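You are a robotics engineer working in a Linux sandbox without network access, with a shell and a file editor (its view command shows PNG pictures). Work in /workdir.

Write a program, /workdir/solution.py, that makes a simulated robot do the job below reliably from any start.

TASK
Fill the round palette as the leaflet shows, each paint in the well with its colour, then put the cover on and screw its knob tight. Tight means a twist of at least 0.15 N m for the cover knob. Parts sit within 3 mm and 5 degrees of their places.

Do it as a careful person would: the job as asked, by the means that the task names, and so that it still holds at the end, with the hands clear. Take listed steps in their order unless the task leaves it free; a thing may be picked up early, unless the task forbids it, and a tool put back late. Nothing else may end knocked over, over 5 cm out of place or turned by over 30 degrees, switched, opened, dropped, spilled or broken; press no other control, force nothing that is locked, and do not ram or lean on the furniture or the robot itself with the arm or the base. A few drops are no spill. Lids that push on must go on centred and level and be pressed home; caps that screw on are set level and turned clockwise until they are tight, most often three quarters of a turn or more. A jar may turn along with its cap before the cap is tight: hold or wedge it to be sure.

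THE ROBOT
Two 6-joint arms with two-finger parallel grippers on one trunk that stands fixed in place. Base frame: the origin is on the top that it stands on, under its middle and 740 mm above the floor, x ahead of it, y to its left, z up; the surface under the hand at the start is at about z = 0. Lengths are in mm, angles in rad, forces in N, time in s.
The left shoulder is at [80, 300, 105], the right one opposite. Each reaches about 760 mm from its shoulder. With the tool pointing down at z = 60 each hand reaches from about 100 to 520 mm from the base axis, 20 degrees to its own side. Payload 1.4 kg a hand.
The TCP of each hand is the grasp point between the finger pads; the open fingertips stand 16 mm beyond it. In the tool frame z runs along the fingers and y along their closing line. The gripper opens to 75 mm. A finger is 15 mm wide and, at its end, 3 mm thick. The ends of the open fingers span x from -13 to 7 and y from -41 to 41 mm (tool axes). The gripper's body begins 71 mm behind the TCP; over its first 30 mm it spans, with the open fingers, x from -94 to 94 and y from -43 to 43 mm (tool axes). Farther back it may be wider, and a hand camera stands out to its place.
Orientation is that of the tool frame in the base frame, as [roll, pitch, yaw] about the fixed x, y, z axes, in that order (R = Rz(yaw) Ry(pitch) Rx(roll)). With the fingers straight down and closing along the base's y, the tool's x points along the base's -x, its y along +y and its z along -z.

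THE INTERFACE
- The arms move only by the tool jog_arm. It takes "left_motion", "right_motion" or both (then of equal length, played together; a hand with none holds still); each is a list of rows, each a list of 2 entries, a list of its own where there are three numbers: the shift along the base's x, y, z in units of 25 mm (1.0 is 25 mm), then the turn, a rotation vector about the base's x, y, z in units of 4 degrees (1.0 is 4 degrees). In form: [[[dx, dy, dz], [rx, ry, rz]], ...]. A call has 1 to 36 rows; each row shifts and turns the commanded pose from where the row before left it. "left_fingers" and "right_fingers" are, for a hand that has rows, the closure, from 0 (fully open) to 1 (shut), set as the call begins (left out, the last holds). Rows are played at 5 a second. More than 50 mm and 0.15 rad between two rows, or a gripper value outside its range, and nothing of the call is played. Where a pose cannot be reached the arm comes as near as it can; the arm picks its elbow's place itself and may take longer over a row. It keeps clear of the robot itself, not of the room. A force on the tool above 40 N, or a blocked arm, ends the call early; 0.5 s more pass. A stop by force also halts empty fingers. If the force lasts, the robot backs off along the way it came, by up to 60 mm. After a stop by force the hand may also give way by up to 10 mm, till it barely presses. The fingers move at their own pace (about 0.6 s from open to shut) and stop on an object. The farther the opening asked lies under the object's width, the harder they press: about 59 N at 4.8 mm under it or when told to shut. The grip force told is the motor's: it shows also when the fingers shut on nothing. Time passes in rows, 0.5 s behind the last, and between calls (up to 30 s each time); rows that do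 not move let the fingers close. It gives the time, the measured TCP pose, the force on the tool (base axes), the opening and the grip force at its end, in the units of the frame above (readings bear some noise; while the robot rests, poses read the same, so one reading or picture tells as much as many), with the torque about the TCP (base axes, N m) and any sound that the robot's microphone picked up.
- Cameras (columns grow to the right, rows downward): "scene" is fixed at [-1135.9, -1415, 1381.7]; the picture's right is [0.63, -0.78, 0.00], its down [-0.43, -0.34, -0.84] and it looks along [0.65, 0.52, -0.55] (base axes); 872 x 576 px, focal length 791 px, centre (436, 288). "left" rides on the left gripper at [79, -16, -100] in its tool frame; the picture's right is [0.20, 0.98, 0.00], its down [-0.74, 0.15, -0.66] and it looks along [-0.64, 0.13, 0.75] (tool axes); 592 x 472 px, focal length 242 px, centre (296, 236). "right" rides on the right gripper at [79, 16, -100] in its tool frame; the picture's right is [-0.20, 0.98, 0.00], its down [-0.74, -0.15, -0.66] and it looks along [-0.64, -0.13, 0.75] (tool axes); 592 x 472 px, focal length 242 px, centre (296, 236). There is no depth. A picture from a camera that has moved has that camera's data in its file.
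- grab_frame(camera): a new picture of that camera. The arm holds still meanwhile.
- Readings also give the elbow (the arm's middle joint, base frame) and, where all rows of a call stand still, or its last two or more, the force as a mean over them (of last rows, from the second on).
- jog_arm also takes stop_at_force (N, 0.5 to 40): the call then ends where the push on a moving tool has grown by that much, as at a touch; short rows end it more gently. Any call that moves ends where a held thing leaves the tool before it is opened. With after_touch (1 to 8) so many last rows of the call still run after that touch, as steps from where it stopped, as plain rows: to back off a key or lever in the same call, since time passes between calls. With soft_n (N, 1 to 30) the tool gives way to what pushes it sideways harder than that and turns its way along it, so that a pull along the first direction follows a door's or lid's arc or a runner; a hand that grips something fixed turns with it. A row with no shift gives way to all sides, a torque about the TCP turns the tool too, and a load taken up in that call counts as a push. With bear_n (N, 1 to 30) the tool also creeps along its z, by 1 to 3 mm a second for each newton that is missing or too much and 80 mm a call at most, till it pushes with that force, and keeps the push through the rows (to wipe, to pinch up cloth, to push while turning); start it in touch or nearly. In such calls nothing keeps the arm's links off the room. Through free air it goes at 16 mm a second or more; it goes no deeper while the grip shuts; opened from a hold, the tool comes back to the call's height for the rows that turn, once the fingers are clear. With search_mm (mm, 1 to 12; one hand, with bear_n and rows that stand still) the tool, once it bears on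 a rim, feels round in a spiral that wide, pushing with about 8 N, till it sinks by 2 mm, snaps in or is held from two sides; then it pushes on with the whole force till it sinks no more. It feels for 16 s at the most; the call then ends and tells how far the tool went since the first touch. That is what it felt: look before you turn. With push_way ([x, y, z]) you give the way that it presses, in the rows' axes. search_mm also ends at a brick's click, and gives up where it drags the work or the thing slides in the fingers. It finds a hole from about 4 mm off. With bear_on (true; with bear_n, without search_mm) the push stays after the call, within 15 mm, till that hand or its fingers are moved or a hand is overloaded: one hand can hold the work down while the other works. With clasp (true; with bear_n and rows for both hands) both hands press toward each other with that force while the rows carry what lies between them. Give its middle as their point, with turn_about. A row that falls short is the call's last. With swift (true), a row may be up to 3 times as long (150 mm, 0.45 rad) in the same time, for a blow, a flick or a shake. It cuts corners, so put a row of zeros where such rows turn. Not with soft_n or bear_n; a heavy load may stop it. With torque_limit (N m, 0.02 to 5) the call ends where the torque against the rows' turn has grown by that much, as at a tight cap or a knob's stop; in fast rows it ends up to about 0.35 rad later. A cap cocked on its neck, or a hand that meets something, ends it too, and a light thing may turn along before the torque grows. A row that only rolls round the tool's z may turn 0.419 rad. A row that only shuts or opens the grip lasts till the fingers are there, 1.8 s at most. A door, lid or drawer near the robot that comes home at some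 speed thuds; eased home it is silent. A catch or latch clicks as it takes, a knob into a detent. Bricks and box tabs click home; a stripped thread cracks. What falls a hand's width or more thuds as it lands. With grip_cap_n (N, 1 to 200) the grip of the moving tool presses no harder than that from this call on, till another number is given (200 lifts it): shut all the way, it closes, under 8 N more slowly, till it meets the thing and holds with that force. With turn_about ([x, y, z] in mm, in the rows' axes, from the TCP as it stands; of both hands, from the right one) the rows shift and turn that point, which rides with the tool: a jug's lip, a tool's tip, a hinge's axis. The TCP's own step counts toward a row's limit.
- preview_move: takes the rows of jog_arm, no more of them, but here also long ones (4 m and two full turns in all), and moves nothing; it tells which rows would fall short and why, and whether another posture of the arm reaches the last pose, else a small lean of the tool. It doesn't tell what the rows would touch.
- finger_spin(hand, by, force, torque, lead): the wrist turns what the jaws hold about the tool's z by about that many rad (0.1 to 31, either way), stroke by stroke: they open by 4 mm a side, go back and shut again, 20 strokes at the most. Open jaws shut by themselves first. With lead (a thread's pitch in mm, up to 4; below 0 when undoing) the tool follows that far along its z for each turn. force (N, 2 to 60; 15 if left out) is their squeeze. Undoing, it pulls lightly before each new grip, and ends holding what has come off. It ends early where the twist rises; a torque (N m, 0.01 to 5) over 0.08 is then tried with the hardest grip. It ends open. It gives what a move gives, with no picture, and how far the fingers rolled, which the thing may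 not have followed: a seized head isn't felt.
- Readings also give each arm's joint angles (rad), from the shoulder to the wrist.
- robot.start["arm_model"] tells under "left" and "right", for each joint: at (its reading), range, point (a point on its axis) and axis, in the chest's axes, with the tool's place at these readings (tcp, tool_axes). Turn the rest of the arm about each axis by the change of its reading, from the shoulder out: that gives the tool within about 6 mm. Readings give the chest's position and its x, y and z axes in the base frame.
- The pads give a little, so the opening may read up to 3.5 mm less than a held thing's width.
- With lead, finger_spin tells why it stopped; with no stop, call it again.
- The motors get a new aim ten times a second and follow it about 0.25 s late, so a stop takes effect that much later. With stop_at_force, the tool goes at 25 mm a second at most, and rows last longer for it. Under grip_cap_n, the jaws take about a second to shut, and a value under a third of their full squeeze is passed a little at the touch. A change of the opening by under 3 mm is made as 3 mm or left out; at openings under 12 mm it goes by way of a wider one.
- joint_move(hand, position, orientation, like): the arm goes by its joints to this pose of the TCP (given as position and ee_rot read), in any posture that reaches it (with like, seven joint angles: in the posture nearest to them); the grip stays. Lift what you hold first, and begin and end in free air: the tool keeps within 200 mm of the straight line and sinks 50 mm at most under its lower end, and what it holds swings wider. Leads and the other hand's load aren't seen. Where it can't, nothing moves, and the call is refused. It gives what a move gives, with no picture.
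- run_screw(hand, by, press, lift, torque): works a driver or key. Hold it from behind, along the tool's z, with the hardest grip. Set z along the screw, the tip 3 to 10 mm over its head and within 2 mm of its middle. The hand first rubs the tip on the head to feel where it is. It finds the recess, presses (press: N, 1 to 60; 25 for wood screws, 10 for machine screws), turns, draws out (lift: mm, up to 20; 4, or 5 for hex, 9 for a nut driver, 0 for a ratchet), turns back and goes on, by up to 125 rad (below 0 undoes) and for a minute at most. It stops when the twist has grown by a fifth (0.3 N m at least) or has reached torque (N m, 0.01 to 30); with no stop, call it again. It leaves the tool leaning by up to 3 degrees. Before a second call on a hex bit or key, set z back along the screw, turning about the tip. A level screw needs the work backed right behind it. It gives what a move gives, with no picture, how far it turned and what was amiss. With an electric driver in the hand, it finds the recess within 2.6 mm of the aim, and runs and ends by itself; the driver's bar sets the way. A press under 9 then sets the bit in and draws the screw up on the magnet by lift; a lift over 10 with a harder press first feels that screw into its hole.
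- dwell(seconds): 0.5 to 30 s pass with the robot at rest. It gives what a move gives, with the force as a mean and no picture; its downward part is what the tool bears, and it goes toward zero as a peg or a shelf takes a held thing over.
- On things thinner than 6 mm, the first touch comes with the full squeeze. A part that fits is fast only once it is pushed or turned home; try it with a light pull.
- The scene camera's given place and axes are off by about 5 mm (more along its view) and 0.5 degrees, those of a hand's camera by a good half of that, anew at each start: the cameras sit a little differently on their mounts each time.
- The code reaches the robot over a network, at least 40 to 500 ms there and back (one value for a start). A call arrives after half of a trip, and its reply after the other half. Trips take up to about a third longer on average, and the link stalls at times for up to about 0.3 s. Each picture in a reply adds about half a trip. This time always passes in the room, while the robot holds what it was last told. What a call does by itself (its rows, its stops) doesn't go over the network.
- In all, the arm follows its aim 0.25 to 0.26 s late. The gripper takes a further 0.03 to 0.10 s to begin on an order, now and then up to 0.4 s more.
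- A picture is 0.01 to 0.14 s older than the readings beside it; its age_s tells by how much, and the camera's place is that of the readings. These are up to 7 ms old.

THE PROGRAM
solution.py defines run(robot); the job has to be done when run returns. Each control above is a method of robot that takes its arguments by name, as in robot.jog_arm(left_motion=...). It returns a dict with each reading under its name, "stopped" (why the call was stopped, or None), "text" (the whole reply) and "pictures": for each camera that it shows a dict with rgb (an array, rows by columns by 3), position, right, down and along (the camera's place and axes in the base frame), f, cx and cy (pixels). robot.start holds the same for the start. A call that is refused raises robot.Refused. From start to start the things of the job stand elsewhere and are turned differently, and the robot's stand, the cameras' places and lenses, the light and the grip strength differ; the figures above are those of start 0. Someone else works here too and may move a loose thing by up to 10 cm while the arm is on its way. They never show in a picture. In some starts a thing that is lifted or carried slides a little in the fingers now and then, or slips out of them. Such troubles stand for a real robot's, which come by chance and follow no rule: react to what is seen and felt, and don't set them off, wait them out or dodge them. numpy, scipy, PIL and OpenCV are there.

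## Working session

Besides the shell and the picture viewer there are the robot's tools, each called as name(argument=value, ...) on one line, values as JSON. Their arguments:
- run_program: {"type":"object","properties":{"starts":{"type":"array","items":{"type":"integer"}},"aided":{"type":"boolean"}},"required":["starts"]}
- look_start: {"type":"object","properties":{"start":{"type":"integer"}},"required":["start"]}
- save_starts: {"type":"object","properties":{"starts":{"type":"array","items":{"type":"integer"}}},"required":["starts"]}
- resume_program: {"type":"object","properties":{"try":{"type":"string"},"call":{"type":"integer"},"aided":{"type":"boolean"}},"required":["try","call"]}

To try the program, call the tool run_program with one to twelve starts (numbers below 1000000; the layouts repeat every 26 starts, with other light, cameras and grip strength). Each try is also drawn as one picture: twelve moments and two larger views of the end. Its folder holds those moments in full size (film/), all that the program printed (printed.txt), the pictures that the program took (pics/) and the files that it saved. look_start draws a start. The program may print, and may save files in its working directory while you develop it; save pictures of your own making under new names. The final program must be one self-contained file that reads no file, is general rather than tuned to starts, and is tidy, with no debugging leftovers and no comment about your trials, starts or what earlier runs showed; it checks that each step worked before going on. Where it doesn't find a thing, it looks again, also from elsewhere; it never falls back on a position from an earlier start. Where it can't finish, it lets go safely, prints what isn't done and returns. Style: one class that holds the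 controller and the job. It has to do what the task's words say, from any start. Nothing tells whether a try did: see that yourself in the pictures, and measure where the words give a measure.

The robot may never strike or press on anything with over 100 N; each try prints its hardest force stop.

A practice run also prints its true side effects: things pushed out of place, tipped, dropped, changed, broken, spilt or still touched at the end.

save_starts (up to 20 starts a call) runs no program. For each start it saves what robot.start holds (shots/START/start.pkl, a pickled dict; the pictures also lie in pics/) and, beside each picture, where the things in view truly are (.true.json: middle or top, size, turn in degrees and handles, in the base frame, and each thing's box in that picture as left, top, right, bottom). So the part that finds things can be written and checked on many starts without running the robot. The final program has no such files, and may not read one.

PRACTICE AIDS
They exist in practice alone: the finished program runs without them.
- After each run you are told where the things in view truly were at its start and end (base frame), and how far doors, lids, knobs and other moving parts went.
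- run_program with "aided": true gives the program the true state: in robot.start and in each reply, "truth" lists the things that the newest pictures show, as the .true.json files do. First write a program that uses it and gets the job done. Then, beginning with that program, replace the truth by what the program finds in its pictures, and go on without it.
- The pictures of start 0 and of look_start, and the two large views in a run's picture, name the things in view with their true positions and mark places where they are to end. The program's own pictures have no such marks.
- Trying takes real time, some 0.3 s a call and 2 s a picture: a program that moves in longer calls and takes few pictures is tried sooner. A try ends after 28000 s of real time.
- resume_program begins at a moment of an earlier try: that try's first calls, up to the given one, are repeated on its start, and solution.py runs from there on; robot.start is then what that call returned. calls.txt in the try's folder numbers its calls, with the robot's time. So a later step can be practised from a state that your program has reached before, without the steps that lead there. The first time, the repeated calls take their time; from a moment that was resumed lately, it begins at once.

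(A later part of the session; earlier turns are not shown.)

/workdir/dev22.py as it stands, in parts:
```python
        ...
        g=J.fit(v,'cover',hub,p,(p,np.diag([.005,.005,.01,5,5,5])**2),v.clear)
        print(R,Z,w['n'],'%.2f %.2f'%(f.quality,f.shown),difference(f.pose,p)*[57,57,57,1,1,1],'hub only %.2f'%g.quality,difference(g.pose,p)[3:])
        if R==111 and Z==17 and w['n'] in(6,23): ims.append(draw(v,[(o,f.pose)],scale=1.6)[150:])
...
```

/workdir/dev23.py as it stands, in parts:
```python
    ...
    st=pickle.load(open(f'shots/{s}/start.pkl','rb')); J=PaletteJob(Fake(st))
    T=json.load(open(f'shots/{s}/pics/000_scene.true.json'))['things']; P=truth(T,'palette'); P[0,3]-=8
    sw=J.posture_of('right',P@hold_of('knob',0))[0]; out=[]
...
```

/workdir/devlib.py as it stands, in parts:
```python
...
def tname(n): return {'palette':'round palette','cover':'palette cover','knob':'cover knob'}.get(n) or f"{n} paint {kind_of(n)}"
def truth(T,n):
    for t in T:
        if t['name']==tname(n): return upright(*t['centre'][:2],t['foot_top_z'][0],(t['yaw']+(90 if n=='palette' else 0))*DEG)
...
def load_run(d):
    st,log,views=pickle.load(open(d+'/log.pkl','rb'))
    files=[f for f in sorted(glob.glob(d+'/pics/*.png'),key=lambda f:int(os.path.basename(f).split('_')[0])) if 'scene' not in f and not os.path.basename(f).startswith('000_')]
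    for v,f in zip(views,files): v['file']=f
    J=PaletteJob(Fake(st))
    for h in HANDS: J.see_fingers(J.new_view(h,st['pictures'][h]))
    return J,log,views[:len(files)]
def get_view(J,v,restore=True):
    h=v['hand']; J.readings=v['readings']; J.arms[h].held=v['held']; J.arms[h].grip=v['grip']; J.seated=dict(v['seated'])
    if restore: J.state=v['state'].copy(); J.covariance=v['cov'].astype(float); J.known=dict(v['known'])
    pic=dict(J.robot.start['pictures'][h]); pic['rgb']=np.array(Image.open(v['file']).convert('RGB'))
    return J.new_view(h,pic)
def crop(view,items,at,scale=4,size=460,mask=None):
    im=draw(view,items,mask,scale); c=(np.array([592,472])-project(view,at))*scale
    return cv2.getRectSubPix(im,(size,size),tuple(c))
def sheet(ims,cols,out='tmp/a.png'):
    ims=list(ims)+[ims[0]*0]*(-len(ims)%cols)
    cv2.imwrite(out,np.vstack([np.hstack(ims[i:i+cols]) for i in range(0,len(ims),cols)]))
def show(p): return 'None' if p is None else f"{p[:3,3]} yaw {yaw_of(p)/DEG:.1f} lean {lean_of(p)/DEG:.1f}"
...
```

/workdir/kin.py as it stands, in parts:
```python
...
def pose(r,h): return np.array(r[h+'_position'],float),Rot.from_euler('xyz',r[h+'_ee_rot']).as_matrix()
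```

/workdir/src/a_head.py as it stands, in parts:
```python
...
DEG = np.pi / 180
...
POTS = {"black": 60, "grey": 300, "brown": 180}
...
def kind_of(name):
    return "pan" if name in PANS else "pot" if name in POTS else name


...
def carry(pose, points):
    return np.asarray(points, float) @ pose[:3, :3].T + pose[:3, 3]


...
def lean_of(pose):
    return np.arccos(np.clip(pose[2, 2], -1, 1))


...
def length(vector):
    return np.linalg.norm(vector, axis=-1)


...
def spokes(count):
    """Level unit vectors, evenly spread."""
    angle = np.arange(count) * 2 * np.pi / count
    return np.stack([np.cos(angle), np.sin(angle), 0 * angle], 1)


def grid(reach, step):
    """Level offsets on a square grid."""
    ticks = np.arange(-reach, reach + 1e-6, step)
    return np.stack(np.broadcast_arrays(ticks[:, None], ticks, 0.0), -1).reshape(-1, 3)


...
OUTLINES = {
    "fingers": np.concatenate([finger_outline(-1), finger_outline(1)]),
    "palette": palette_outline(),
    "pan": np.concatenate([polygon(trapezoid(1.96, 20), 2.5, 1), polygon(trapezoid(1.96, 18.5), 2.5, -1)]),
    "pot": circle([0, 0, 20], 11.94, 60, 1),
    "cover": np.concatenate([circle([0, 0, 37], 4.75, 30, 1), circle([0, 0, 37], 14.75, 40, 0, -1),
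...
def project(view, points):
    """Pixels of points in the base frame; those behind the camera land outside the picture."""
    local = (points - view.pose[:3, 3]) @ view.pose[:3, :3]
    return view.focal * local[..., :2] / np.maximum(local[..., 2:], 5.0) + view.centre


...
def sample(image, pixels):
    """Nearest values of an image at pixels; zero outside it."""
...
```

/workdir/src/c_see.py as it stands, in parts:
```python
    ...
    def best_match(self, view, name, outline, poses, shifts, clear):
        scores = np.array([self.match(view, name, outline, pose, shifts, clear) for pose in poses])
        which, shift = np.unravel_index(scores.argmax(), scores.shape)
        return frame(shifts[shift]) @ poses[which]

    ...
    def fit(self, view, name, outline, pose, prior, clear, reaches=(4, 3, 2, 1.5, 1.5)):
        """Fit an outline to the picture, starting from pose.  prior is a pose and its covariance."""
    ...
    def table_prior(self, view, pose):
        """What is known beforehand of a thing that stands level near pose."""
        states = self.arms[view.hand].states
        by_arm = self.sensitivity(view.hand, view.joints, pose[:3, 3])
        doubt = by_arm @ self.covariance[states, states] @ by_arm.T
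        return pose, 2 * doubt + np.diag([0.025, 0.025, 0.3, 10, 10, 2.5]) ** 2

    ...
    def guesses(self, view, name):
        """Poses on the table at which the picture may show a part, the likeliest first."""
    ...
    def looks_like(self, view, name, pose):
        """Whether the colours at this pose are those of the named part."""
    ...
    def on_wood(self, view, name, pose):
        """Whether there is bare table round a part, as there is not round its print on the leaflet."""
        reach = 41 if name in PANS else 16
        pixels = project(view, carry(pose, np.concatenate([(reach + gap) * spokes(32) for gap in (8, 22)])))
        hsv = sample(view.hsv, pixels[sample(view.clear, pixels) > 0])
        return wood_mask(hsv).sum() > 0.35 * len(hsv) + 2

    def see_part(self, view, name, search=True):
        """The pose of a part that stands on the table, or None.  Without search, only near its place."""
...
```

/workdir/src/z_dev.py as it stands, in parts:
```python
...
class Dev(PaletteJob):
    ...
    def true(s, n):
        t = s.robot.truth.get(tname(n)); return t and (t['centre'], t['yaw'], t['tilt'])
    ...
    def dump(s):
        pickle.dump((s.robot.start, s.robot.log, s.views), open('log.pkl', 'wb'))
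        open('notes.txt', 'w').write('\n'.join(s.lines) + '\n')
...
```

```bash
cd /workdir; grep -v settle runs/014_start4/notes.txt | head -30 | cut -c1-200; echo; grep -v settle runs/014_start13/notes.txt | head -70 | cut -c1-200; grep '!!' runs/014_start1/notes.txt | cut -c1-200
```

```text
[13 t=22] checkpoint black
[16 t=22] plan black right [ 0.   0.  25.5] yaw -75.0 lean 0.0 at [ 136.62 -401.63    0.  ] yaw -0.1 lean 0.0 0.6s
[25 t=37] load black True rot [ 0.14 -0.21 -0.  ] pos [-0.49 -0.53 -0.02] q 0.95 w 25.5  ([143.0, -399.0, 37.0], -69.0, 1)
[27 t=42] load black True rot [ 0.15 -0.08  0.02] pos [ 0.1  -0.13  0.  ] q 0.73 w 25.5  ([410.0, -172.0, 93.0], 68.0, 2)
[29 t=46] load black True rot [ 0.09 -0.08 -0.  ] pos [0.02 0.04 0.  ] q 0.67 w 25.5  ([409.0, -169.0, 41.0], 70.0, 1)
[30 t=53] shaken to 8.8 z 11.4 [-2.2, 0.2, 0.1]
[33 t=56] seated black True q 1.00 [-0.    0.01  0.    0.54 -0.07 -1.  ] ([409.0, -169.0, 22.0], 70.0, 0)
[33 t=56] checkpoint grey
[33 t=56] plan grey left [-1.81  1.04 22.35] yaw -30.0 lean 8.0 at [474.48 113.85   0.  ] yaw -9.2 lean 0.0 0.3s
[66 t=112] !! recover grey ([200.0, -250.0, 10.0], -65.0, 0)
[70 t=118] !! recovered None ([200.0, -250.0, 10.0], -65.0, 0)
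[78 t=124] plan grey right [ 0.   0.  25.5] yaw 0.0 lean 0.0 at [ 193.  -250.2    0. ] yaw -0.1 lean 0.0 0.5s
[91 t=140] plan grey right [ 0.   0.  25.5] yaw 0.0 lean 0.0 at [ 192.8  -249.87    0.  ] yaw -0.0 lean 0.0 0.4s
[104 t=157] plan grey right [ 0.   0.  25.5] yaw 0.0 lean 0.0 at [ 193.53 -250.65    0.  ] yaw -0.5 lean 0.0 0.5s
[117 t=174] plan grey right [ 0.   0.  25.5] yaw 0.0 lean 0.0 at [ 192.06 -251.01    0.  ] yaw 0.0 lean 0.0 0.4s
[130 t=190] plan grey right [ 0.   0.  25.5] yaw 0.0 lean 0.0 at [ 192.75 -250.39    0.  ] yaw -0.1 lean 0.0 0.6s
[143 t=207] plan grey right [ 0.   0.  25.5] yaw 0.0 lean 0.0 at [ 192.92 -251.45    0.  ] yaw -0.0 lean 0.0 0.5s
[156 t=224] plan grey right [ 0.   0.  25.5] yaw 0.0 lean 0.0 at [ 192.88 -250.96    0.  ] yaw 0.2 lean 0.0 0.4s
[162 t=235] plan grey right [ 0.   0.  25.5] yaw -75.0 lean 0.0 at [486.83 -68.99   0.  ] yaw 8.5 lean 0.0 0.0s
[193 t=286] !! recover grey ([200.0, -250.0, 10.0], -65.0, 0)
[197 t=292] !! recovered None ([200.0, -250.0, 10.0], -65.0, 0)
[219 t=322] plan grey right [ 0.   0.  25.5] yaw 0.0 lean 0.0 at [ 192.88 -249.56    0.  ] yaw 0.4 lean 0.0 0.5s
[232 t=339] plan grey right [ 0.   0.  25.5] yaw 0.0 lean 0.0 at [ 192.4  -251.42    0.  ] yaw -0.1 lean 0.0 0.5s
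[245 t=356] plan grey right [ 0.   0.  25.5] yaw 0.0 lean 0.0 at [ 192.6  -251.06    0.  ] yaw -0.1 lean 0.0 0.4s
[272 t=397] plan grey right [ 0.   0.  25.5] yaw 0.0 lean 0.0 at [ 193.27 -249.86    0.  ] yaw 0.2 lean 0.0 0.5s
[285 t=415] plan grey right [ 0.   0.  25.5] yaw 0.0 lean 0.0 at [ 192.43 -251.19    0.  ] yaw 0.1 lean 0.0 0.5s
[298 t=432] plan grey right [ 0.   0.  25.5] yaw 0.0 lean 0.0 at [ 192.86 -251.46    0.  ] yaw 0.0 lean 0.0 0.5s
[311 t=448] plan grey right [ 0.   0.  25.5] yaw 0.0 lean 0.0 at [ 192.98 -251.04    0.  ] yaw -0.0 lean 0.0 0.5s
[324 t=465] plan grey right [ 0.   0.  25.5] yaw 0.0 lean 0.0 at [ 192.71 -251.14    0.  ] yaw -0.4 lean 0.0 0.5s
[330 t=477] plan grey right [ 0.   0.  25.5] yaw -90.0 lean 0.0 at [488.35 -70.48   0.  ] yaw 19.7 lean 0.0 0.0s

[26 t=40] checkpoint black
[28 t=43] plan black right [ 0.   0.  25.5] yaw -30.0 lean 0.0 at [ 255.26 -410.64    0.  ] yaw -1.9 lean 0.0 0.7s
[37 t=54] load black True rot [ 0.12 -0.12  0.  ] pos [-0.01 -0.22  0.  ] q 0.92 w 25.5  ([263.0, -405.0, 35.0], -101.0, 0)
[39 t=57] load black True rot [ 0.17 -0.1   0.01] pos [ 0.03 -0.28  0.  ] q 0.71 w 25.5  ([359.0, -179.0, 92.0], -16.0, 1)
[41 t=61] load black True rot [ 0.17 -0.1   0.  ] pos [-0.08 -0.07  0.  ] q 0.69 w 25.5  ([355.0, -178.0, 37.0], -15.0, 0)
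[42 t=66] shaken to 8.8 z 19.0 [-2.1, -2.3, 4.0]
[43 t=66] load black True rot [ 0.03 -0.03 -0.  ] pos [-0.06  0.16 -0.  ] q 0.83 w 25.5  ([359.0, -179.0, 31.0], -15.0, 1)
[43 t=66] !! gauge black rot [ 0.03 -0.03 -0.  ] pos [-0.06  0.16 -0.  ] ([359.0, -179.0, 31.0], -15.0, 1)
[46 t=70] load black True rot [ 0.05 -0.04 -0.01] pos [ 0.04 -0.09  0.  ] q 0.69 w 25.5  ([357.0, -178.0, 37.0], -15.0, 1)
[47 t=76] shaken to 8.8 z 10.9 [0.1, 0.3, -0.2]
[50 t=78] seated black True q 1.00 [-0.01  0.    0.    0.42 -0.56 -0.49] ([358.0, -177.0, 22.0], -15.0, 0)
[50 t=78] checkpoint grey
[55 t=78] plan grey right [ 0.   0.  25.5] yaw 15.0 lean 0.0 at [ 117.43 -239.12    0.  ] yaw -0.1 lean 0.0 0.4s
[80 t=106] plan grey right [ 0.   0.  25.5] yaw 15.0 lean 0.0 at [ 118.35 -238.97    0.  ] yaw -0.1 lean 0.0 0.5s
[105 t=134] plan grey right [ 0.   0.  25.5] yaw 15.0 lean 0.0 at [ 118.27 -239.18    0.  ] yaw 0.1 lean 0.0 0.5s
[130 t=162] plan grey right [ 0.   0.  25.5] yaw 15.0 lean 0.0 at [ 118.16 -239.54    0.  ] yaw -0.4 lean 0.0 0.5s
[155 t=190] plan grey right [ 0.   0.  25.5] yaw 15.0 lean 0.0 at [ 118.39 -239.33    0.  ] yaw -0.0 lean 0.0 0.5s
[180 t=218] plan grey right [ 0.   0.  25.5] yaw 15.0 lean 0.0 at [ 118.37 -239.05    0.  ] yaw -0.6 lean 0.0 0.6s
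[205 t=246] plan grey right [ 0.   0.  25.5] yaw 15.0 lean 0.0 at [ 118.12 -239.15    0.  ] yaw -0.6 lean 0.0 0.6s
[230 t=274] plan grey right [ 0.   0.  25.5] yaw 15.0 lean 0.0 at [ 117.97 -239.07    0.  ] yaw -0.6 lean 0.0 0.6s
[255 t=303] plan grey right [ 0.   0.  25.5] yaw 15.0 lean 0.0 at [ 118.51 -239.      0.  ] yaw -0.3 lean 0.0 0.7s
[280 t=331] plan grey right [ 0.   0.  25.5] yaw 15.0 lean 0.0 at [ 118.12 -239.      0.  ] yaw 0.1 lean 0.0 0.5s
[282 t=335] !! recover grey ([125.0, -238.0, 10.0], -71.0, 0)
[286 t=340] !! recovered None ([125.0, -238.0, 10.0], -71.0, 0)
[309 t=365] plan grey right [ 0.   0.  25.5] yaw 15.0 lean 0.0 at [ 118.16 -239.09    0.  ] yaw -0.2 lean 0.0 0.7s
[334 t=394] plan grey right [ 0.   0.  25.5] yaw 15.0 lean 0.0 at [ 118.23 -239.02    0.  ] yaw -0.3 lean 0.0 0.5s
[359 t=422] plan grey right [ 0.   0.  25.5] yaw 15.0 lean 0.0 at [ 118.21 -238.38    0.  ] yaw -0.2 lean 0.0 0.5s
[384 t=451] plan grey right [ 0.   0.  25.5] yaw 15.0 lean 0.0 at [ 117.75 -238.5     0.  ] yaw -0.2 lean 0.0 0.6s
[409 t=479] plan grey right [ 0.   0.  25.5] yaw 15.0 lean 0.0 at [ 117.86 -239.28    0.  ] yaw -0.1 lean 0.0 0.6s
[440 t=523] !! recover grey ([125.0, -238.0, 10.0], -71.0, 0)
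[444 t=527] !! recovered None ([125.0, -238.0, 10.0], -71.0, 0)
[447 t=530] plan grey right [-1.07 -3.99 21.92] yaw -105.0 lean 16.0 at [ 579.04 -159.88    0.  ] yaw 0.1 lean 0.0 0.1s
[451 t=541] plan grey right [-1.07 -3.99 21.92] yaw -105.0 lean 16.0 at [ 586.72 -162.74    0.  ] yaw 0.2 lean 0.0 0.1s
[452 t=546] !! recover grey ([125.0, -238.0, 10.0], -71.0, 0)
[456 t=550] !! recovered [ 586.72 -162.74    0.  ] yaw 0.2 lean 0.0 ([125.0, -238.0, 10.0], -71.0, 0)
[456 t=550] plan grey right [-1.07 -3.99 21.92] yaw -105.0 lean 16.0 at [ 586.72 -162.74    0.  ] yaw 0.2 lean 0.0 0.1s
[460 t=557] plan grey right [-1.07 -3.99 21.92] yaw -105.0 lean 16.0 at [ 587.68 -160.51    0.  ] yaw 0.1 lean 0.0 0.1s
[485 t=590] plan grey right [ 0.   0.  25.5] yaw 15.0 lean 0.0 at [ 117.66 -238.05    0.  ] yaw -0.4 lean 0.0 0.5s
[510 t=619] plan grey right [ 0.   0.  25.5] yaw 15.0 lean 0.0 at [ 117.31 -238.99    0.  ] yaw -0.5 lean 0.0 0.5s
[535 t=647] plan grey right [ 0.   0.  25.5] yaw 15.0 lean 0.0 at [ 117.74 -238.71    0.  ] yaw -0.2 lean 0.0 0.5s
[560 t=676] plan grey right [ 0.   0.  25.5] yaw 15.0 lean 0.0 at [ 118.05 -238.47    0.  ] yaw -0.2 lean 0.0 0.5s
[585 t=704] plan grey right [ 0.   0.  25.5] yaw 15.0 lean 0.0 at [ 117.69 -237.89    0.  ] yaw -0.2 lean 0.0 0.5s
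[610 t=733] plan grey right [ 0.   0.  25.5] yaw 15.0 lean 0.0 at [ 118.13 -238.74    0.  ] yaw -0.6 lean 0.0 0.5s
[635 t=761] plan grey right [ 0.   0.  25.5] yaw 15.0 lean 0.0 at [ 118.06 -239.05    0.  ] yaw 0.1 lean 0.0 0.5s
[660 t=790] plan grey right [ 0.   0.  25.5] yaw 15.0 lean 0.0 at [ 118.23 -238.44    0.  ] yaw -0.1 lean 0.0 0.5s
[662 t=794] !! recover grey ([125.0, -238.0, 10.0], -71.0, 0)
[666 t=799] !! recovered None ([125.0, -238.0, 10.0], -71.0, 0)
[689 t=824] plan grey right [ 0.   0.  25.5] yaw 15.0 lean 0.0 at [ 117.9  -237.56    0.  ] yaw -0.4 lean 0.0 0.5s
[714 t=852] plan grey right [ 0.   0.  25.5] yaw 15.0 lean 0.0 at [ 118.21 -238.91    0.  ] yaw -0.2 lean 0.0 0.5s
[739 t=881] plan grey right [ 0.   0.  25.5] yaw 15.0 lean 0.0 at [ 117.34 -238.11    0.  ] yaw -0.5 lean 0.0 0.5s
[770 t=924] !! recover grey ([125.0, -238.0, 10.0], -71.0, 0)
[774 t=928] !! recovered None ([125.0, -238.0, 10.0], -71.0, 0)
[777 t=932] plan grey right [-1.07 -3.99 21.92] yaw -105.0 lean 16.0 at [ 585.39 -160.21    0.  ] yaw -0.0 lean 0.0 0.1s
[778 t=937] !! recover grey ([125.0, -238.0, 10.0], -71.0, 0)
[782 t=942] !! recovered [ 585.39 -160.21    0.  ] yaw -0.0 lean 0.0 ([125.0, -238.0, 10.0], -71.0, 0)
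[782 t=942] plan grey right [-1.07 -3.99 21.92] yaw -105.0 lean 16.0 at [ 585.39 -160.21    0.  ] yaw -0.0 lean 0.0 0.1s
[783 t=944] !! recover grey ([125.0, -238.0, 10.0], -71.0, 0)
[787 t=948] !! recovered [ 585.39 -160.21    0.  ] yaw -0.0 lean 0.0 ([125.0, -238.0, 10.0], -71.0, 0)
[787 t=948] plan grey right [-1.07 -3.99 21.92] yaw -105.0 lean 16.0 at [ 585.39 -160.21    0.  ] yaw -0.0 lean 0.0 0.1s
[138 t=214] !! gauge red rot [-0.02 -0.05  0.06] pos [-0.04 -0.06 -0.02] ([310.0, -217.0, 31.0], -95.0, 1)
[478 t=852] !! takes twist True friction 0.055 read 0.39
```

```bash
cd /workdir && cat > dev25.py <<'EOF'
# for every right-hand view: try to fit the named part at its true place and tell why it is (not) accepted
from devlib import *
import sys
run,name=sys.argv[1:3]; lo,hi=int(sys.argv[3]),int(sys.argv[4])
J,log,vs=load_run(run); ims=[]
s=int(run.split('start')[1])%26
T=json.load(open(f'shots/{s}/pics/000_scene.true.json'))['things']
for l in log:
    for t in l[3].get('truth') or []:
        if t['name']==tname(name) and truth(T,name) is None: T.append(t)
P=truth(T,name); P[0,3]-=8; o=OUTLINES[kind_of(name)]
for w in vs:
    if not lo<=w['n']<=hi: continue
    v=get_view(J,w); px=project(v,P[:3,3]+[0,0,20])
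    if not (0<px[0]<592 and 0<px[1]<472): continue
    g=J.best_match(v,name,o,[P],grid(18,1),v.clear); f=J.fit(v,name,o,g,J.table_prior(v,g),v.clear); J.last_colour=None
    if f: print(w['n'],show(f.pose),'shown %.2f q %.2f'%(f.shown,f.quality),J.looks_like(v,name,f.pose),J.last_colour,'wood',J.on_wood(v,name,f.pose),'known',name in w['known'],'->',show(J.see_part(v,name)))
    else: print(w['n'],'no fit')
    ims.append(crop(v,[(o,f.pose)] if f else [],P[:3,3]+[0,0,15],3,300,v.clear)); cv2.putText(ims[-1],str(w['n']),(5,20),0,.7,(0,255,255),2)
sheet(ims[:18],6)
EOF
python3 dev25.py runs/014_start4 grey 0 120
```

```text
5 [ 192.33 -247.17    1.09] yaw -65.0 lean 0.2 shown 0.67 q 1.00 True (np.float32(0.05870772), np.float32(0.6212477)) wood True known True -> [ 192.38 -247.59    0.02] yaw -0.2 lean 0.0
41 [ 193.33 -248.99    0.76] yaw -65.0 lean 0.2 shown 0.72 q 1.00 True (np.float32(0.053237274), np.float32(0.62242407)) wood True known False -> [ 193.62 -249.11    0.02] yaw 0.5 lean 0.0
55 [ 192.67 -248.6    -0.17] yaw -65.0 lean 0.6 shown 1.00 q 1.00 True (np.float32(0.049223766), np.float32(0.60475475)) wood True known False -> [ 192.77 -248.65   -0.05] yaw 0.2 lean 0.0
62 no fit
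75 [ 192.8  -249.96    0.59] yaw -65.0 lean 0.1 shown 0.67 q 1.00 True (np.float32(0.05711814), np.float32(0.62596226)) wood True known False -> [ 192.99 -250.14    0.01] yaw -0.1 lean 0.0
80 [ 193.75 -251.36   -0.13] yaw -65.0 lean 0.2 shown 1.00 q 1.00 True (np.float32(0.049214855), np.float32(0.43534994)) wood True known True -> [ 193.5  -251.35    0.04] yaw 0.1 lean 0.1
82 [ 192.49 -250.65    0.84] yaw -65.0 lean 0.3 shown 1.00 q 1.00 True (np.float32(0.056371875), np.float32(0.41749167)) wood True known True -> [ 193.04 -250.83    0.01] yaw 0.4 lean 0.0
84 [ 192.33 -250.74    0.49] yaw -65.0 lean 0.1 shown 1.00 q 1.00 False (np.float32(0.06965241), np.float32(0.36767933)) wood True known True -> None
88 [ 192.68 -249.74    0.31] yaw -65.0 lean 0.0 shown 0.62 q 1.00 True (np.float32(0.055490024), np.float32(0.62304103)) wood True known False -> [ 192.79 -249.8     0.01] yaw -0.0 lean 0.0
93 [ 194.72 -250.76    0.71] yaw -65.0 lean 0.4 shown 1.00 q 1.00 True (np.float32(0.041496545), np.float32(0.4315687)) wood True known True -> [ 194.67 -250.83    0.21] yaw 0.0 lean 0.2
95 [ 192.07 -250.87    0.3 ] yaw -65.0 lean 0.1 shown 1.00 q 1.00 True (np.float32(0.057555016), np.float32(0.41823965)) wood True known True -> [ 192.43 -250.91   -0.21] yaw 0.1 lean 0.2
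97 [ 192.06 -250.68    0.41] yaw -65.0 lean 0.2 shown 1.00 q 1.00 False (np.float32(0.071238965), np.float32(0.3605385)) wood True known True -> None
101 [ 193.33 -250.41    1.  ] yaw -65.0 lean 0.3 shown 0.72 q 1.00 True (np.float32(0.05434375), np.float32(0.62053955)) wood True known False -> [ 193.55 -250.61    0.04] yaw -0.5 lean 0.0
106 [ 192.8  -251.3    -0.11] yaw -65.0 lean 0.4 shown 1.00 q 1.00 True (np.float32(0.044585757), np.float32(0.44963935)) wood True known True -> [ 192.92 -251.26   -0.06] yaw -1.2 lean 0.1
108 [ 192.86 -251.3     0.09] yaw -65.0 lean 0.3 shown 1.00 q 1.00 True (np.float32(0.053452134), np.float32(0.41901574)) wood True known True -> [ 192.85 -251.26   -0.02] yaw -1.1 lean 0.0
110 [ 192.11 -250.74    0.67] yaw -65.0 lean 0.2 shown 1.00 q 1.00 False (np.float32(0.06469533), np.float32(0.36526537)) wood True known True -> None
114 [ 191.91 -250.92    0.38] yaw -65.0 lean 0.1 shown 0.58 q 1.00 True (np.float32(0.05430273), np.float32(0.62274754)) wood True known False -> [ 192.03 -250.98    0.01] yaw 0.0 lean 0.0
119 [ 192.87 -251.73   -0.09] yaw -65.0 lean 0.0 shown 1.00 q 1.00 True (np.float32(0.041911427), np.float32(0.43460047)) wood True known True -> [ 192.75 -251.71    0.05] yaw 0.1 lean 0.1
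```

View /workdir/tmp/a.png

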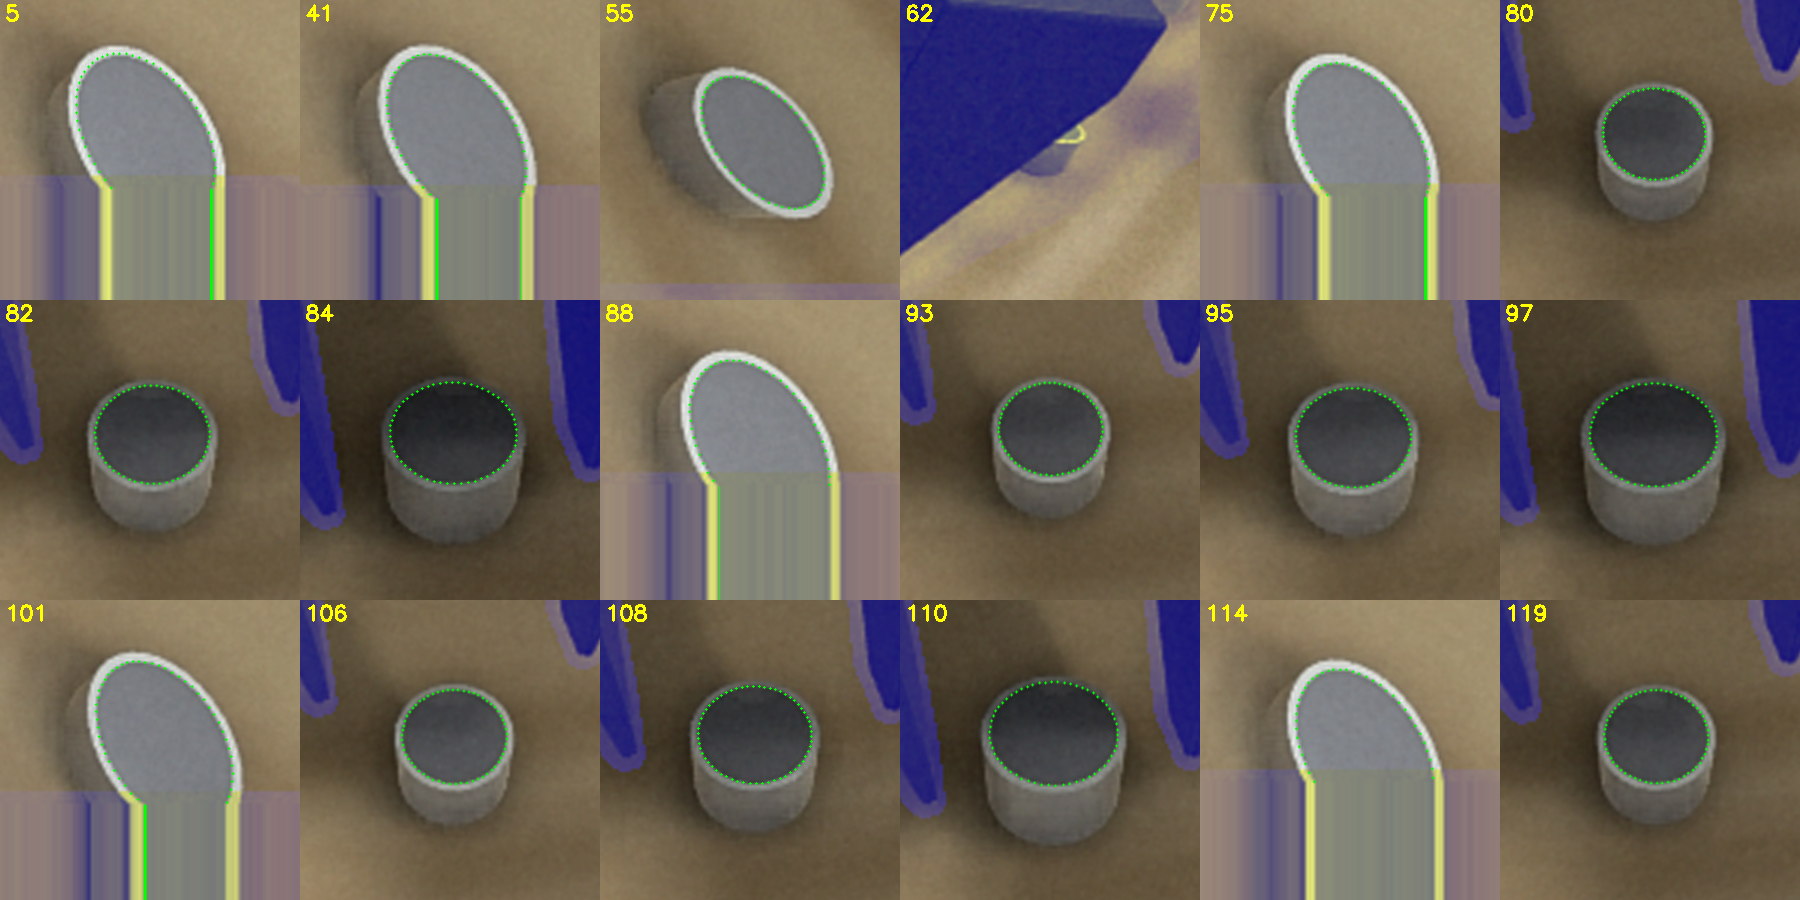

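```bash
cd /workdir && cat > dev26.py <<'EOF'
# collect candidates for pot / knob / cover in all views
from devlib import *
import sys
from multiprocessing import Pool
def work(run):
    J,log,vs=load_run(run); out=[]
    s=int(run.split('start')[1])%26
    T={t['name']:t for t in json.load(open(f'shots/{s}/pics/000_scene.true.json'))['things']}
    first={}
    for l in log:
        for t in l[3].get('truth') or []: first.setdefault(t['name'],t)
    T={**T,**first}; li=0; seen=set()
    for w in vs:
        while li<len(log) and log[li][0]<=w['n']:
            for t in log[li][3].get('truth') or []: T[t['name']]=t
            li+=1
        key=(w['hand'],tuple(np.round(np.array(w['readings'][w['hand']+'_position'])/6)),len(w['seated']))
        if key in seen: continue
        seen.add(key)
        v=get_view(J,w)
        for name in ('grey','knob','cover'):
            o=OUTLINES[kind_of(name)]
            for g in J.guesses(v,name):
                f=J.fit(v,name,o,g,J.table_prior(v,g),v.clear)
                if not f or f.shown<.55 or f.quality<.7: continue
                label=None
                for n in (POTS if name=='grey' else [name]):
                    t=truth(T.values(),n)
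                    if t is not None and length(t[:2,3]-[8,0]-f.pose[:2,3])<18: label=n if t[2,3]<3 else 'up'
                out.append(dict(run=run,n=w['n'],kind=kind_of(name),label=label,pose=f.pose,q=f.quality,shown=f.shown,file=w['file'],w=w))
    return out
if __name__=='__main__':
    runs=['runs/014_start1','runs/014_start4','runs/014_start8','runs/014_start13','runs/009_start0']
    with Pool(2) as p: C=sum(p.map(work,runs,1),[])
    pickle.dump(C,open('tmp/cands.pkl','wb'))
    import collections; print(collections.Counter((c['kind'],c['label']) for c in C))
EOF
OMP_NUM_THREADS=1 OPENBLAS_NUM_THREADS=1 timeout 560 python3 dev26.py
```

```text
Counter({('pot', None): 322, ('pot', 'up'): 160, ('knob', 'knob'): 75, ('cover', 'cover'): 51, ('pot', 'grey'): 48, ('pot', 'brown'): 37, ('knob', None): 26, ('pot', 'black'): 20, ('cover', None): 16})
```

```bash
cd /workdir && cat > dev27.py <<'EOF'
from devlib import *
import sys
C=pickle.load(open('tmp/cands.pkl','rb')); Js={}
def view_of(c):
    if c['run'] not in Js: Js[c['run']]=load_run(c['run'])[0]
    J=Js[c['run']]; return J,get_view(J,c['w'])
if __name__=='__main__':
    ims=[]
    for c in C:
        if c['label'] is None:
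            J,v=view_of(c); names=[n for n in (POTS if c['kind']=='pot' else [c['kind']]) if J.looks_like(v,n,c['pose'])]
            if names and J.on_wood(v,names[0],c['pose']):
                print(c['run'],c['n'],names,show(c['pose']),'%.2f %.2f'%(c['q'],c['shown']))
                ims.append(crop(v,[(OUTLINES[c['kind']],c['pose'])],c['pose'][:3,3]+[0,0,15],3,260)); cv2.putText(ims[-1],f"{names[0]} {c['n']}",(5,20),0,.7,(0,255,255),2)
    sheet(ims[:28],7)
EOF
python3 dev27.py
```

```text
runs/014_start1 7 ['black'] [ 212.53 -338.22   -0.17] yaw 0.0 lean 0.3 0.98 0.72
runs/014_start1 7 ['brown'] [ 199.39 -410.73    0.34] yaw 0.0 lean 0.1 0.92 0.82
runs/014_start1 7 ['cover'] [ 369.49 -461.89   -2.26] yaw -0.2 lean 1.3 0.84 0.91
runs/014_start1 9 ['brown'] [ 200.33 -409.97   -0.91] yaw -0.1 lean 0.3 1.00 1.00
runs/014_start1 9 ['cover'] [ 367.94 -458.52    0.56] yaw 0.1 lean 1.0 0.79 0.83
runs/014_start1 11 ['cover'] [ 367.25 -457.78    1.11] yaw 0.1 lean 0.5 0.97 0.91
runs/014_start1 13 ['brown'] [ 202.84 -410.28   -0.69] yaw -0.0 lean 0.7 1.00 1.00
runs/014_start1 13 ['cover'] [ 374.91 -461.64   -3.03] yaw 0.5 lean 1.6 0.89 0.75
runs/014_start1 19 ['grey'] [ 155.86 -207.67   -0.36] yaw 0.0 lean 0.6 1.00 1.00
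runs/014_start1 22 ['knob'] [407.12 216.17   0.47] yaw -0.1 lean 0.7 0.96 1.00
runs/014_start1 34 ['black'] [ 216.76 -336.7    -2.87] yaw -0.1 lean 0.4 1.00 1.00
runs/014_start1 34 ['brown'] [ 203.56 -409.02   -1.44] yaw -0.0 lean 0.7 1.00 0.72
runs/014_start1 36 ['black'] [ 216.51 -336.28   -2.19] yaw 0.0 lean 0.4 1.00 1.00
runs/014_start1 36 ['brown'] [ 203.75 -408.41   -0.66] yaw 0.0 lean 0.5 1.00 0.55
runs/014_start1 38 ['black'] [ 216.28 -336.06   -1.54] yaw -0.0 lean 0.2 1.00 1.00
runs/014_start1 41 ['brown'] [ 203.28 -409.08   -1.3 ] yaw -0.0 lean 0.3 1.00 1.00
runs/014_start1 57 ['grey'] [ 153.77 -207.36    0.07] yaw 0.0 lean 0.2 1.00 1.00
runs/014_start1 59 ['grey'] [ 153.61 -207.16    0.5 ] yaw -0.0 lean 0.3 1.00 1.00
runs/014_start1 64 ['brown'] [ 199.44 -414.3    -5.78] yaw 0.5 lean 3.2 1.00 1.00
runs/014_start1 66 ['brown'] [ 199.62 -417.84   -5.28] yaw -0.0 lean 2.0 1.00 1.00
runs/014_start1 66 ['grey'] [  44.65 -484.76    0.2 ] yaw 0.2 lean 0.9 0.73 0.85
runs/014_start1 70 ['brown'] [ 202.62 -409.16   -0.92] yaw 0.0 lean 2.0 1.00 0.58
runs/014_start1 70 ['grey'] [  43.57 -487.48    0.54] yaw 0.6 lean 4.3 0.80 1.00
runs/014_start1 73 ['brown'] [ 204.85 -409.87   -1.83] yaw -0.0 lean 0.3 1.00 1.00
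runs/014_start1 75 ['brown'] [ 204.63 -409.49   -1.26] yaw -0.0 lean 0.4 1.00 1.00
runs/014_start1 77 ['brown'] [ 203.94 -409.39   -0.66] yaw 0.0 lean 0.2 1.00 1.00
runs/014_start1 82 ['cover'] [ 373.62 -454.06   -2.29] yaw -0.7 lean 1.0 0.82 0.89
runs/014_start1 84 ['cover'] [ 371.52 -453.35   -1.66] yaw 0.5 lean 1.2 0.78 0.78
runs/014_start1 88 ['cover'] [ 374.73 -458.47   -3.01] yaw 0.7 lean 0.9 0.84 0.82
runs/014_start1 106 ['knob'] [395.44 230.32  -0.38] yaw 0.1 lean 1.1 0.96 1.00
runs/014_start1 134 ['cover'] [ 374.92 -460.48   -4.09] yaw -0.5 lean 1.6 0.81 0.81
runs/014_start1 136 ['cover'] [ 374.49 -457.91   -2.78] yaw -0.1 lean 1.1 0.89 0.79
runs/014_start1 138 ['cover'] [ 374.91 -459.45   -2.68] yaw -0.1 lean 0.9 0.82 0.78
runs/014_start1 145 ['cover'] [ 374.04 -458.38   -3.12] yaw -0.0 lean 0.9 0.80 0.79
runs/014_start1 163 ['knob'] [395.54 230.79  -1.49] yaw -0.1 lean 1.3 0.97 1.00
runs/014_start1 366 ['cover'] [ 371.21 -454.85   -0.31] yaw -0.1 lean 0.4 0.90 0.84
runs/014_start1 368 ['cover'] [ 371.3  -454.41   -0.18] yaw -0.1 lean 0.4 0.83 0.83
runs/014_start1 370 ['cover'] [ 371.14 -453.36   -0.43] yaw 0.2 lean 0.3 0.88 0.82
runs/014_start4 22 ['grey'] [ 437.34 -703.42   -1.12] yaw 2.2 lean 6.5 0.75 0.85
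runs/014_start4 265 ['black'] [ -75.03 -663.22   -1.14] yaw -0.3 lean 1.2 0.70 1.00
runs/014_start4 265 ['black'] [ -77.36 -692.87   -2.76] yaw 0.0 lean 3.0 0.75 1.00
runs/014_start4 1179 ['grey'] [386.13  26.88  -0.06] yaw 0.3 lean 0.4 0.73 0.62
runs/014_start8 28 ['knob'] [344.84 303.44  -6.21] yaw 0.0 lean 0.4 1.00 0.84
runs/014_start8 30 ['knob'] [343.55 301.45  -2.54] yaw -0.1 lean 0.6 0.96 1.00
runs/014_start8 38 ['knob'] [345.59 300.57  -2.01] yaw -0.0 lean 0.5 1.00 0.57
runs/014_start8 80 ['knob'] [343.67 299.5   -2.  ] yaw -0.1 lean 0.8 0.90 1.00
runs/014_start8 127 ['knob'] [343.9  299.33  -2.57] yaw 0.1 lean 0.6 0.93 1.00
runs/014_start8 133 ['knob'] [346.61 300.77  -4.19] yaw -0.0 lean 0.3 1.00 0.84
runs/014_start8 135 ['knob'] [345.58 298.37  -2.6 ] yaw 0.0 lean 0.4 1.00 0.59
runs/014_start8 139 ['knob'] [344.2  297.83  -2.29] yaw -0.0 lean 0.5 1.00 0.59
runs/014_start8 161 ['knob'] [343.77 297.68  -1.67] yaw -0.1 lean 0.5 0.88 1.00
runs/014_start8 167 ['knob'] [347.17 300.    -4.06] yaw 0.0 lean 0.4 1.00 0.81
runs/014_start8 195 ['knob'] [344.18 296.98  -2.31] yaw -0.1 lean 0.4 0.88 1.00
runs/014_start8 201 ['knob'] [346.54 298.36  -3.9 ] yaw -0.0 lean 0.3 0.98 0.63
runs/014_start8 269 ['knob'] [347.1  297.92  -3.79] yaw 0.0 lean 0.3 1.00 0.71
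runs/014_start8 297 ['knob'] [344.62 295.65  -1.94] yaw -0.1 lean 0.8 0.93 1.00
runs/014_start8 303 ['knob'] [346.92 297.58  -2.83] yaw -0.0 lean 0.3 1.00 0.65
runs/014_start8 331 ['knob'] [344.32 296.08  -2.34] yaw -0.1 lean 0.5 0.93 1.00
runs/009_start0 48 ['grey'] [  59.58 -538.99   -0.99] yaw 0.1 lean 2.3 0.70 1.00
runs/009_start0 54 ['grey'] [  76.81 -542.63    2.09] yaw -0.6 lean 2.3 0.70 1.00
runs/009_start0 99 ['grey'] [ -7.47 120.72  -1.83] yaw 0.2 lean 9.2 0.88 1.00
runs/009_start0 101 ['grey'] [-12.33 122.81  -2.39] yaw -0.0 lean 9.9 0.70 1.00
runs/009_start0 217 ['grey'] [ 244.88 -220.78   -1.52] yaw 0.1 lean 4.5 0.83 0.68
runs/009_start0 292 ['black'] [ -25.38 -202.29   -0.16] yaw -0.3 lean 1.1 0.70 0.62
runs/009_start0 296 ['black'] [ -15.51 -168.87   -2.32] yaw -0.4 lean 6.2 0.71 0.82
```

View /workdir/tmp/a.png

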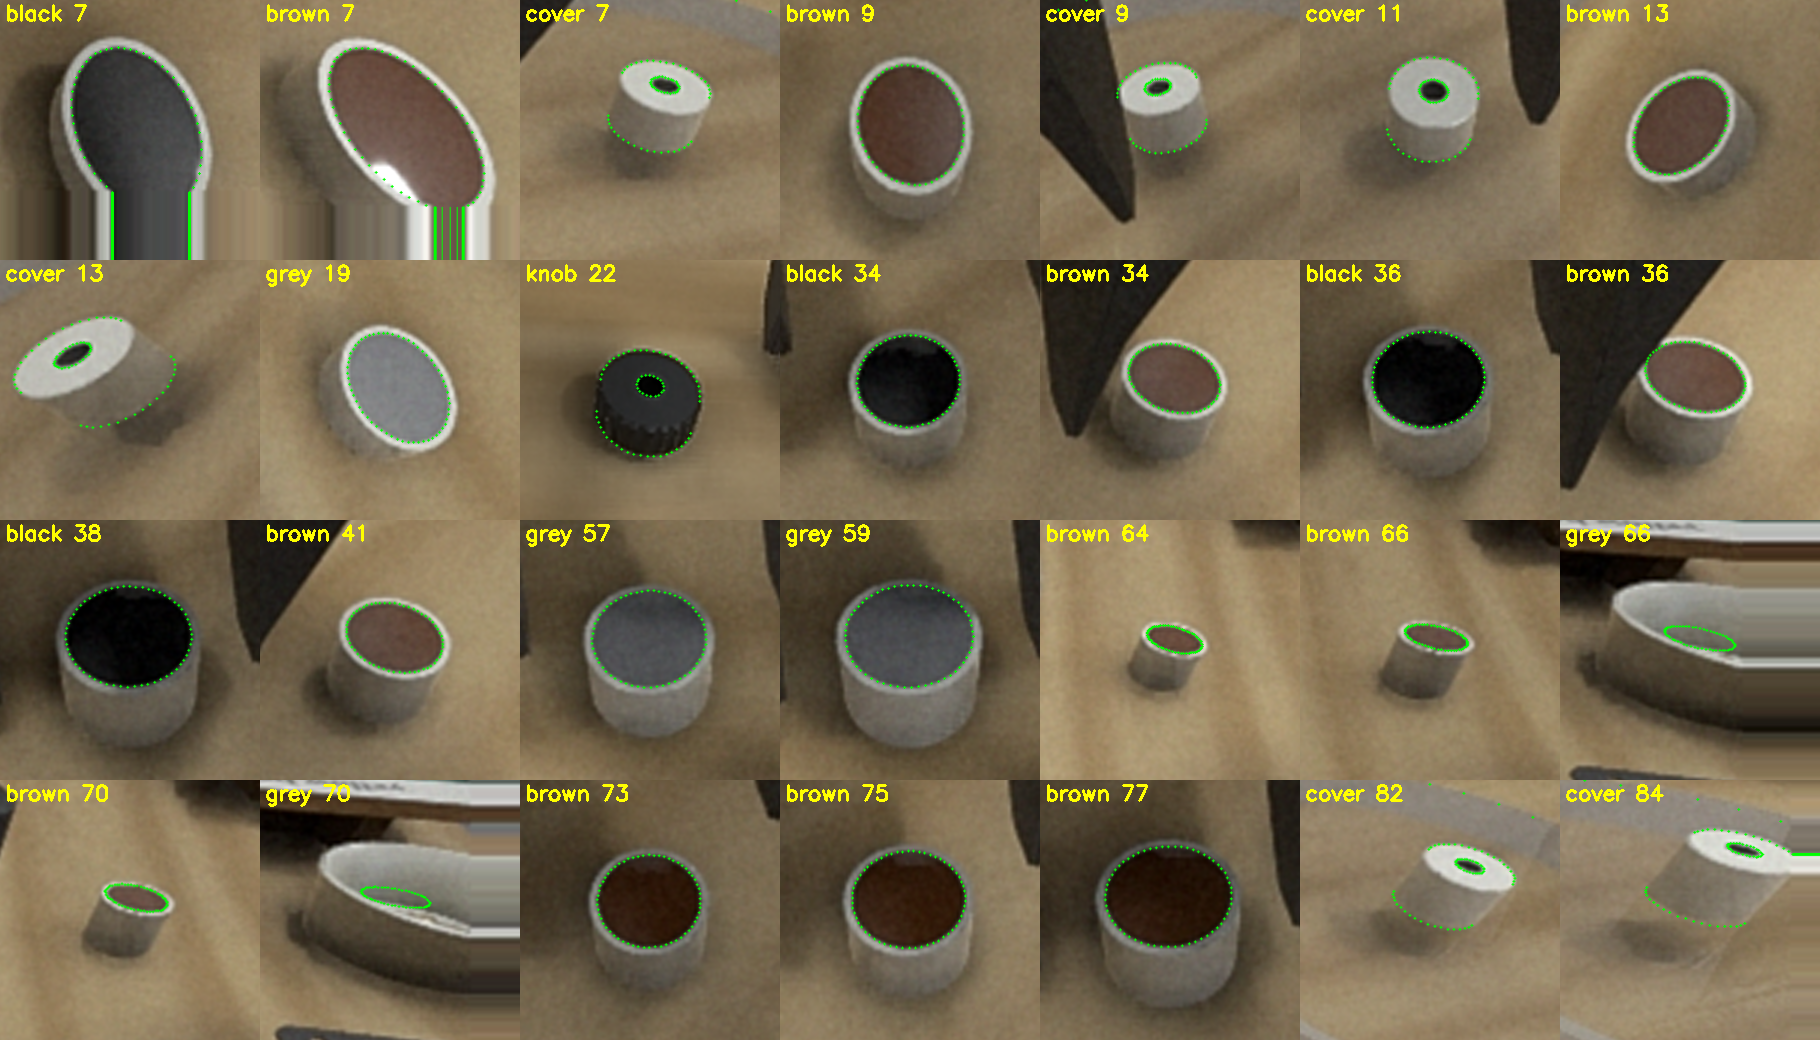

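```bash
cd /workdir && cat > dev28.py <<'EOF'
from dev27 import *
TT={}
def label(c):
    if c['run'] not in TT: TT[c['run']]=pickle.load(open(c['run']+'/log.pkl','rb'))[1]
    T={}
    for l in TT[c['run']]:
        for t in l[3].get('truth') or []:
            if l[0]<=c['n'] or t['name'] not in T: T[t['name']]=t
    best=(30,None)
    for n in (POTS if c['kind']=='pot' else [c['kind']]):
        t=truth(T.values(),n)
        if t is not None:
            d=length(t[:2,3]-c['pose'][:2,3])
            if d<best[0]: best=(d,n if t[2,3]<3 else 'up')
    return best[1]
rows=[]
for c in C:
    c['label']=label(c)
    if c['kind']!='pot': continue
    J,v=view_of(c); pose=c['pose']; out=spokes(32)
    def ring(r):
        px=project(v,carry(pose,r*out+[0,0,20])); return cv2.remap(v.rgb,(px-.5)[None].astype(np.float32),None,cv2.INTER_LINEAR)[0],sample(v.clear,px)>0
    (paint,a),(rim,b),(outer,d)=ring(9.5),ring(12.75),ring(16)
    u=a&b; ray=v.pose[:3,3]-pose[:3,3]-[0,0,20]; far=u&d&(out@ray<0)
    ratio=paint[u,1]/np.maximum(rim[u,1],1); ringness=np.mean(rim[far,2]>1.2*outer[far,2]) if far.any() else -1
    sat=np.median((paint[u,0]-paint[u,2])/np.maximum(paint[u,0],1)); rsat=np.median((rim[u,0]-rim[u,2])/np.maximum(rim[u,0],1))
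    c['f']=[c['q'],np.arcsin(ray[2]/length(ray))/DEG,length(ray),np.median(ratio),np.percentile(ratio,80),ringness,sat,rsat,J.on_wood(v,'grey',pose),lean_of(pose)/DEG,pose[2,3]]
pickle.dump(C,open('tmp/cands2.pkl','wb'))
print('q elev dist ratio r80 ringness sat rsat wood lean z')
for lab in ('black','grey','brown','up',None):
    F=np.array([c['f'] for c in C if c['kind']=='pot' and c['label']==lab],float); print(lab,len(F)); print(np.percentile(F,[0,5,50,95,100],axis=0))
for kind in ('knob','cover'):
    for lab in (kind,'up',None):
        q=[c['q'] for c in C if c['kind']==kind and c['label']==lab]; print(kind,lab,len(q),np.percentile(q,[0,5,50,95,100]) if q else '')
for c in C:
    if c['kind']=='pot' and c['label'] is None and c['f'][0]>.8 and c['f'][8]: print(c['run'],c['n'],c['pose'][:2,3],np.array(c['f'],float))
EOF
python3 dev28.py
```

```text
q elev dist ratio r80 ringness sat rsat wood lean z
black 24
[[  0.95  50.93 130.99   0.04   0.07   0.69  -0.16   0.     1.     0.17  -2.87]
 [  0.97  51.25 134.68   0.05   0.07   0.95  -0.12   0.03   1.     0.27  -2.51]
 [  1.    58.08 168.04   0.09   0.17   1.    -0.04   0.06   1.     0.62  -0.1 ]
 [  1.    75.93 240.48   0.3    0.37   1.     0.05   0.14   1.     1.04   0.93]
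 [  1.    76.77 261.56   0.3    0.39   1.     0.06   0.14   1.     1.37   1.13]]
grey 51
[[  0.91  35.81 128.68   0.52   0.54   0.62  -0.08  -0.01   0.     0.02  -0.77]
 [  0.97  41.62 136.47   0.52   0.55   0.78  -0.07  -0.     1.     0.06  -0.35]
 [  1.    58.35 170.8    0.56   0.61   1.    -0.05   0.03   1.     0.28   0.62]
 [  1.    72.36 254.08   0.68   0.7    1.     0.03   0.1    1.     0.91   2.54]
 [  1.    78.74 315.5    0.69   0.73   1.     0.05   0.12   1.     1.14   3.37]]
brown 50
[[  0.75  21.67 127.75   0.18   0.21   0.22   0.28   0.01   1.     0.06  -5.78]
 [  0.9   31.06 141.02   0.21   0.23   0.34   0.29   0.02   1.     0.14  -2.25]
 [  1.    52.38 221.14   0.37   0.39   1.     0.39   0.06   1.     0.58   0.06]
 [  1.    73.14 364.68   0.52   0.66   1.     0.77   0.16   1.     1.73   1.99]
 [  1.    73.24 399.34   0.72   0.79   1.     0.83   0.33   1.     3.21   2.64]]
up 283
[[  0.7   20.85 123.2    0.07   0.13   0.    -0.11  -0.05   0.     0.08  -2.34]
 [  0.75  28.75 150.03   0.24   0.27   0.38  -0.03  -0.02   0.     0.22   1.05]
 [  1.    49.26 190.86   0.35   0.42   0.88   0.03   0.02   0.     0.82   9.32]
 [  1.    70.72 347.29   0.67   0.84   1.     0.47   0.12   0.     2.19  11.9 ]
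 [  1.    79.8  408.49   0.82   1.     1.     0.78   0.13   0.     3.84  24.73]]
None 179
[[  0.7   12.74 178.5    0.25   0.3    0.    -2.04  -0.12   0.     0.18 -15.61]
 [  0.7   15.28 244.6    0.36   0.54   0.    -1.26  -0.07   0.     0.69  -3.3 ]
 [  0.75  27.63 376.41   0.59   0.79   0.     0.08   0.06   0.     3.34  -0.81]
 [  0.97  46.12 479.38   0.93   1.     0.72   0.62   0.29   1.     5.66   4.14]
 [  1.    64.02 513.42   0.97   1.08   1.     0.96   0.86   1.     9.87  26.95]]
knob knob 94 [0.72 0.76 0.9  1.   1.  ]
knob up 0 
knob None 7 [0.71 0.71 0.72 0.75 0.76]
cover cover 65 [0.78 0.8  0.9  0.97 0.98]
cover up 0 
cover None 2 [0.7  0.7  0.71 0.72 0.72]
runs/014_start1 132 [645.08 193.44] [  0.82  18.31 425.7    0.91   0.95   0.     0.32   0.33   1.     0.89   0.09]
runs/014_start1 317 [643.01 120.73] [  0.97  22.93 449.45   0.93   0.94   0.     0.2    0.14   1.     2.16  -1.07]
runs/009_start0 3 [486.91 -31.95] [  0.85  32.93 387.72   0.71   0.97   0.44   0.2    0.12   1.     1.31  -0.54]
runs/009_start0 99 [ -7.47 120.72] [  0.88  16.03 397.57   0.89   1.     0.06   0.18   0.13   1.     9.25  -1.83]
runs/009_start0 217 [ 244.88 -220.78] [  0.83  24.22 346.39   0.55   0.72   0.4    0.06   0.02   1.     4.54  -1.52]
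```

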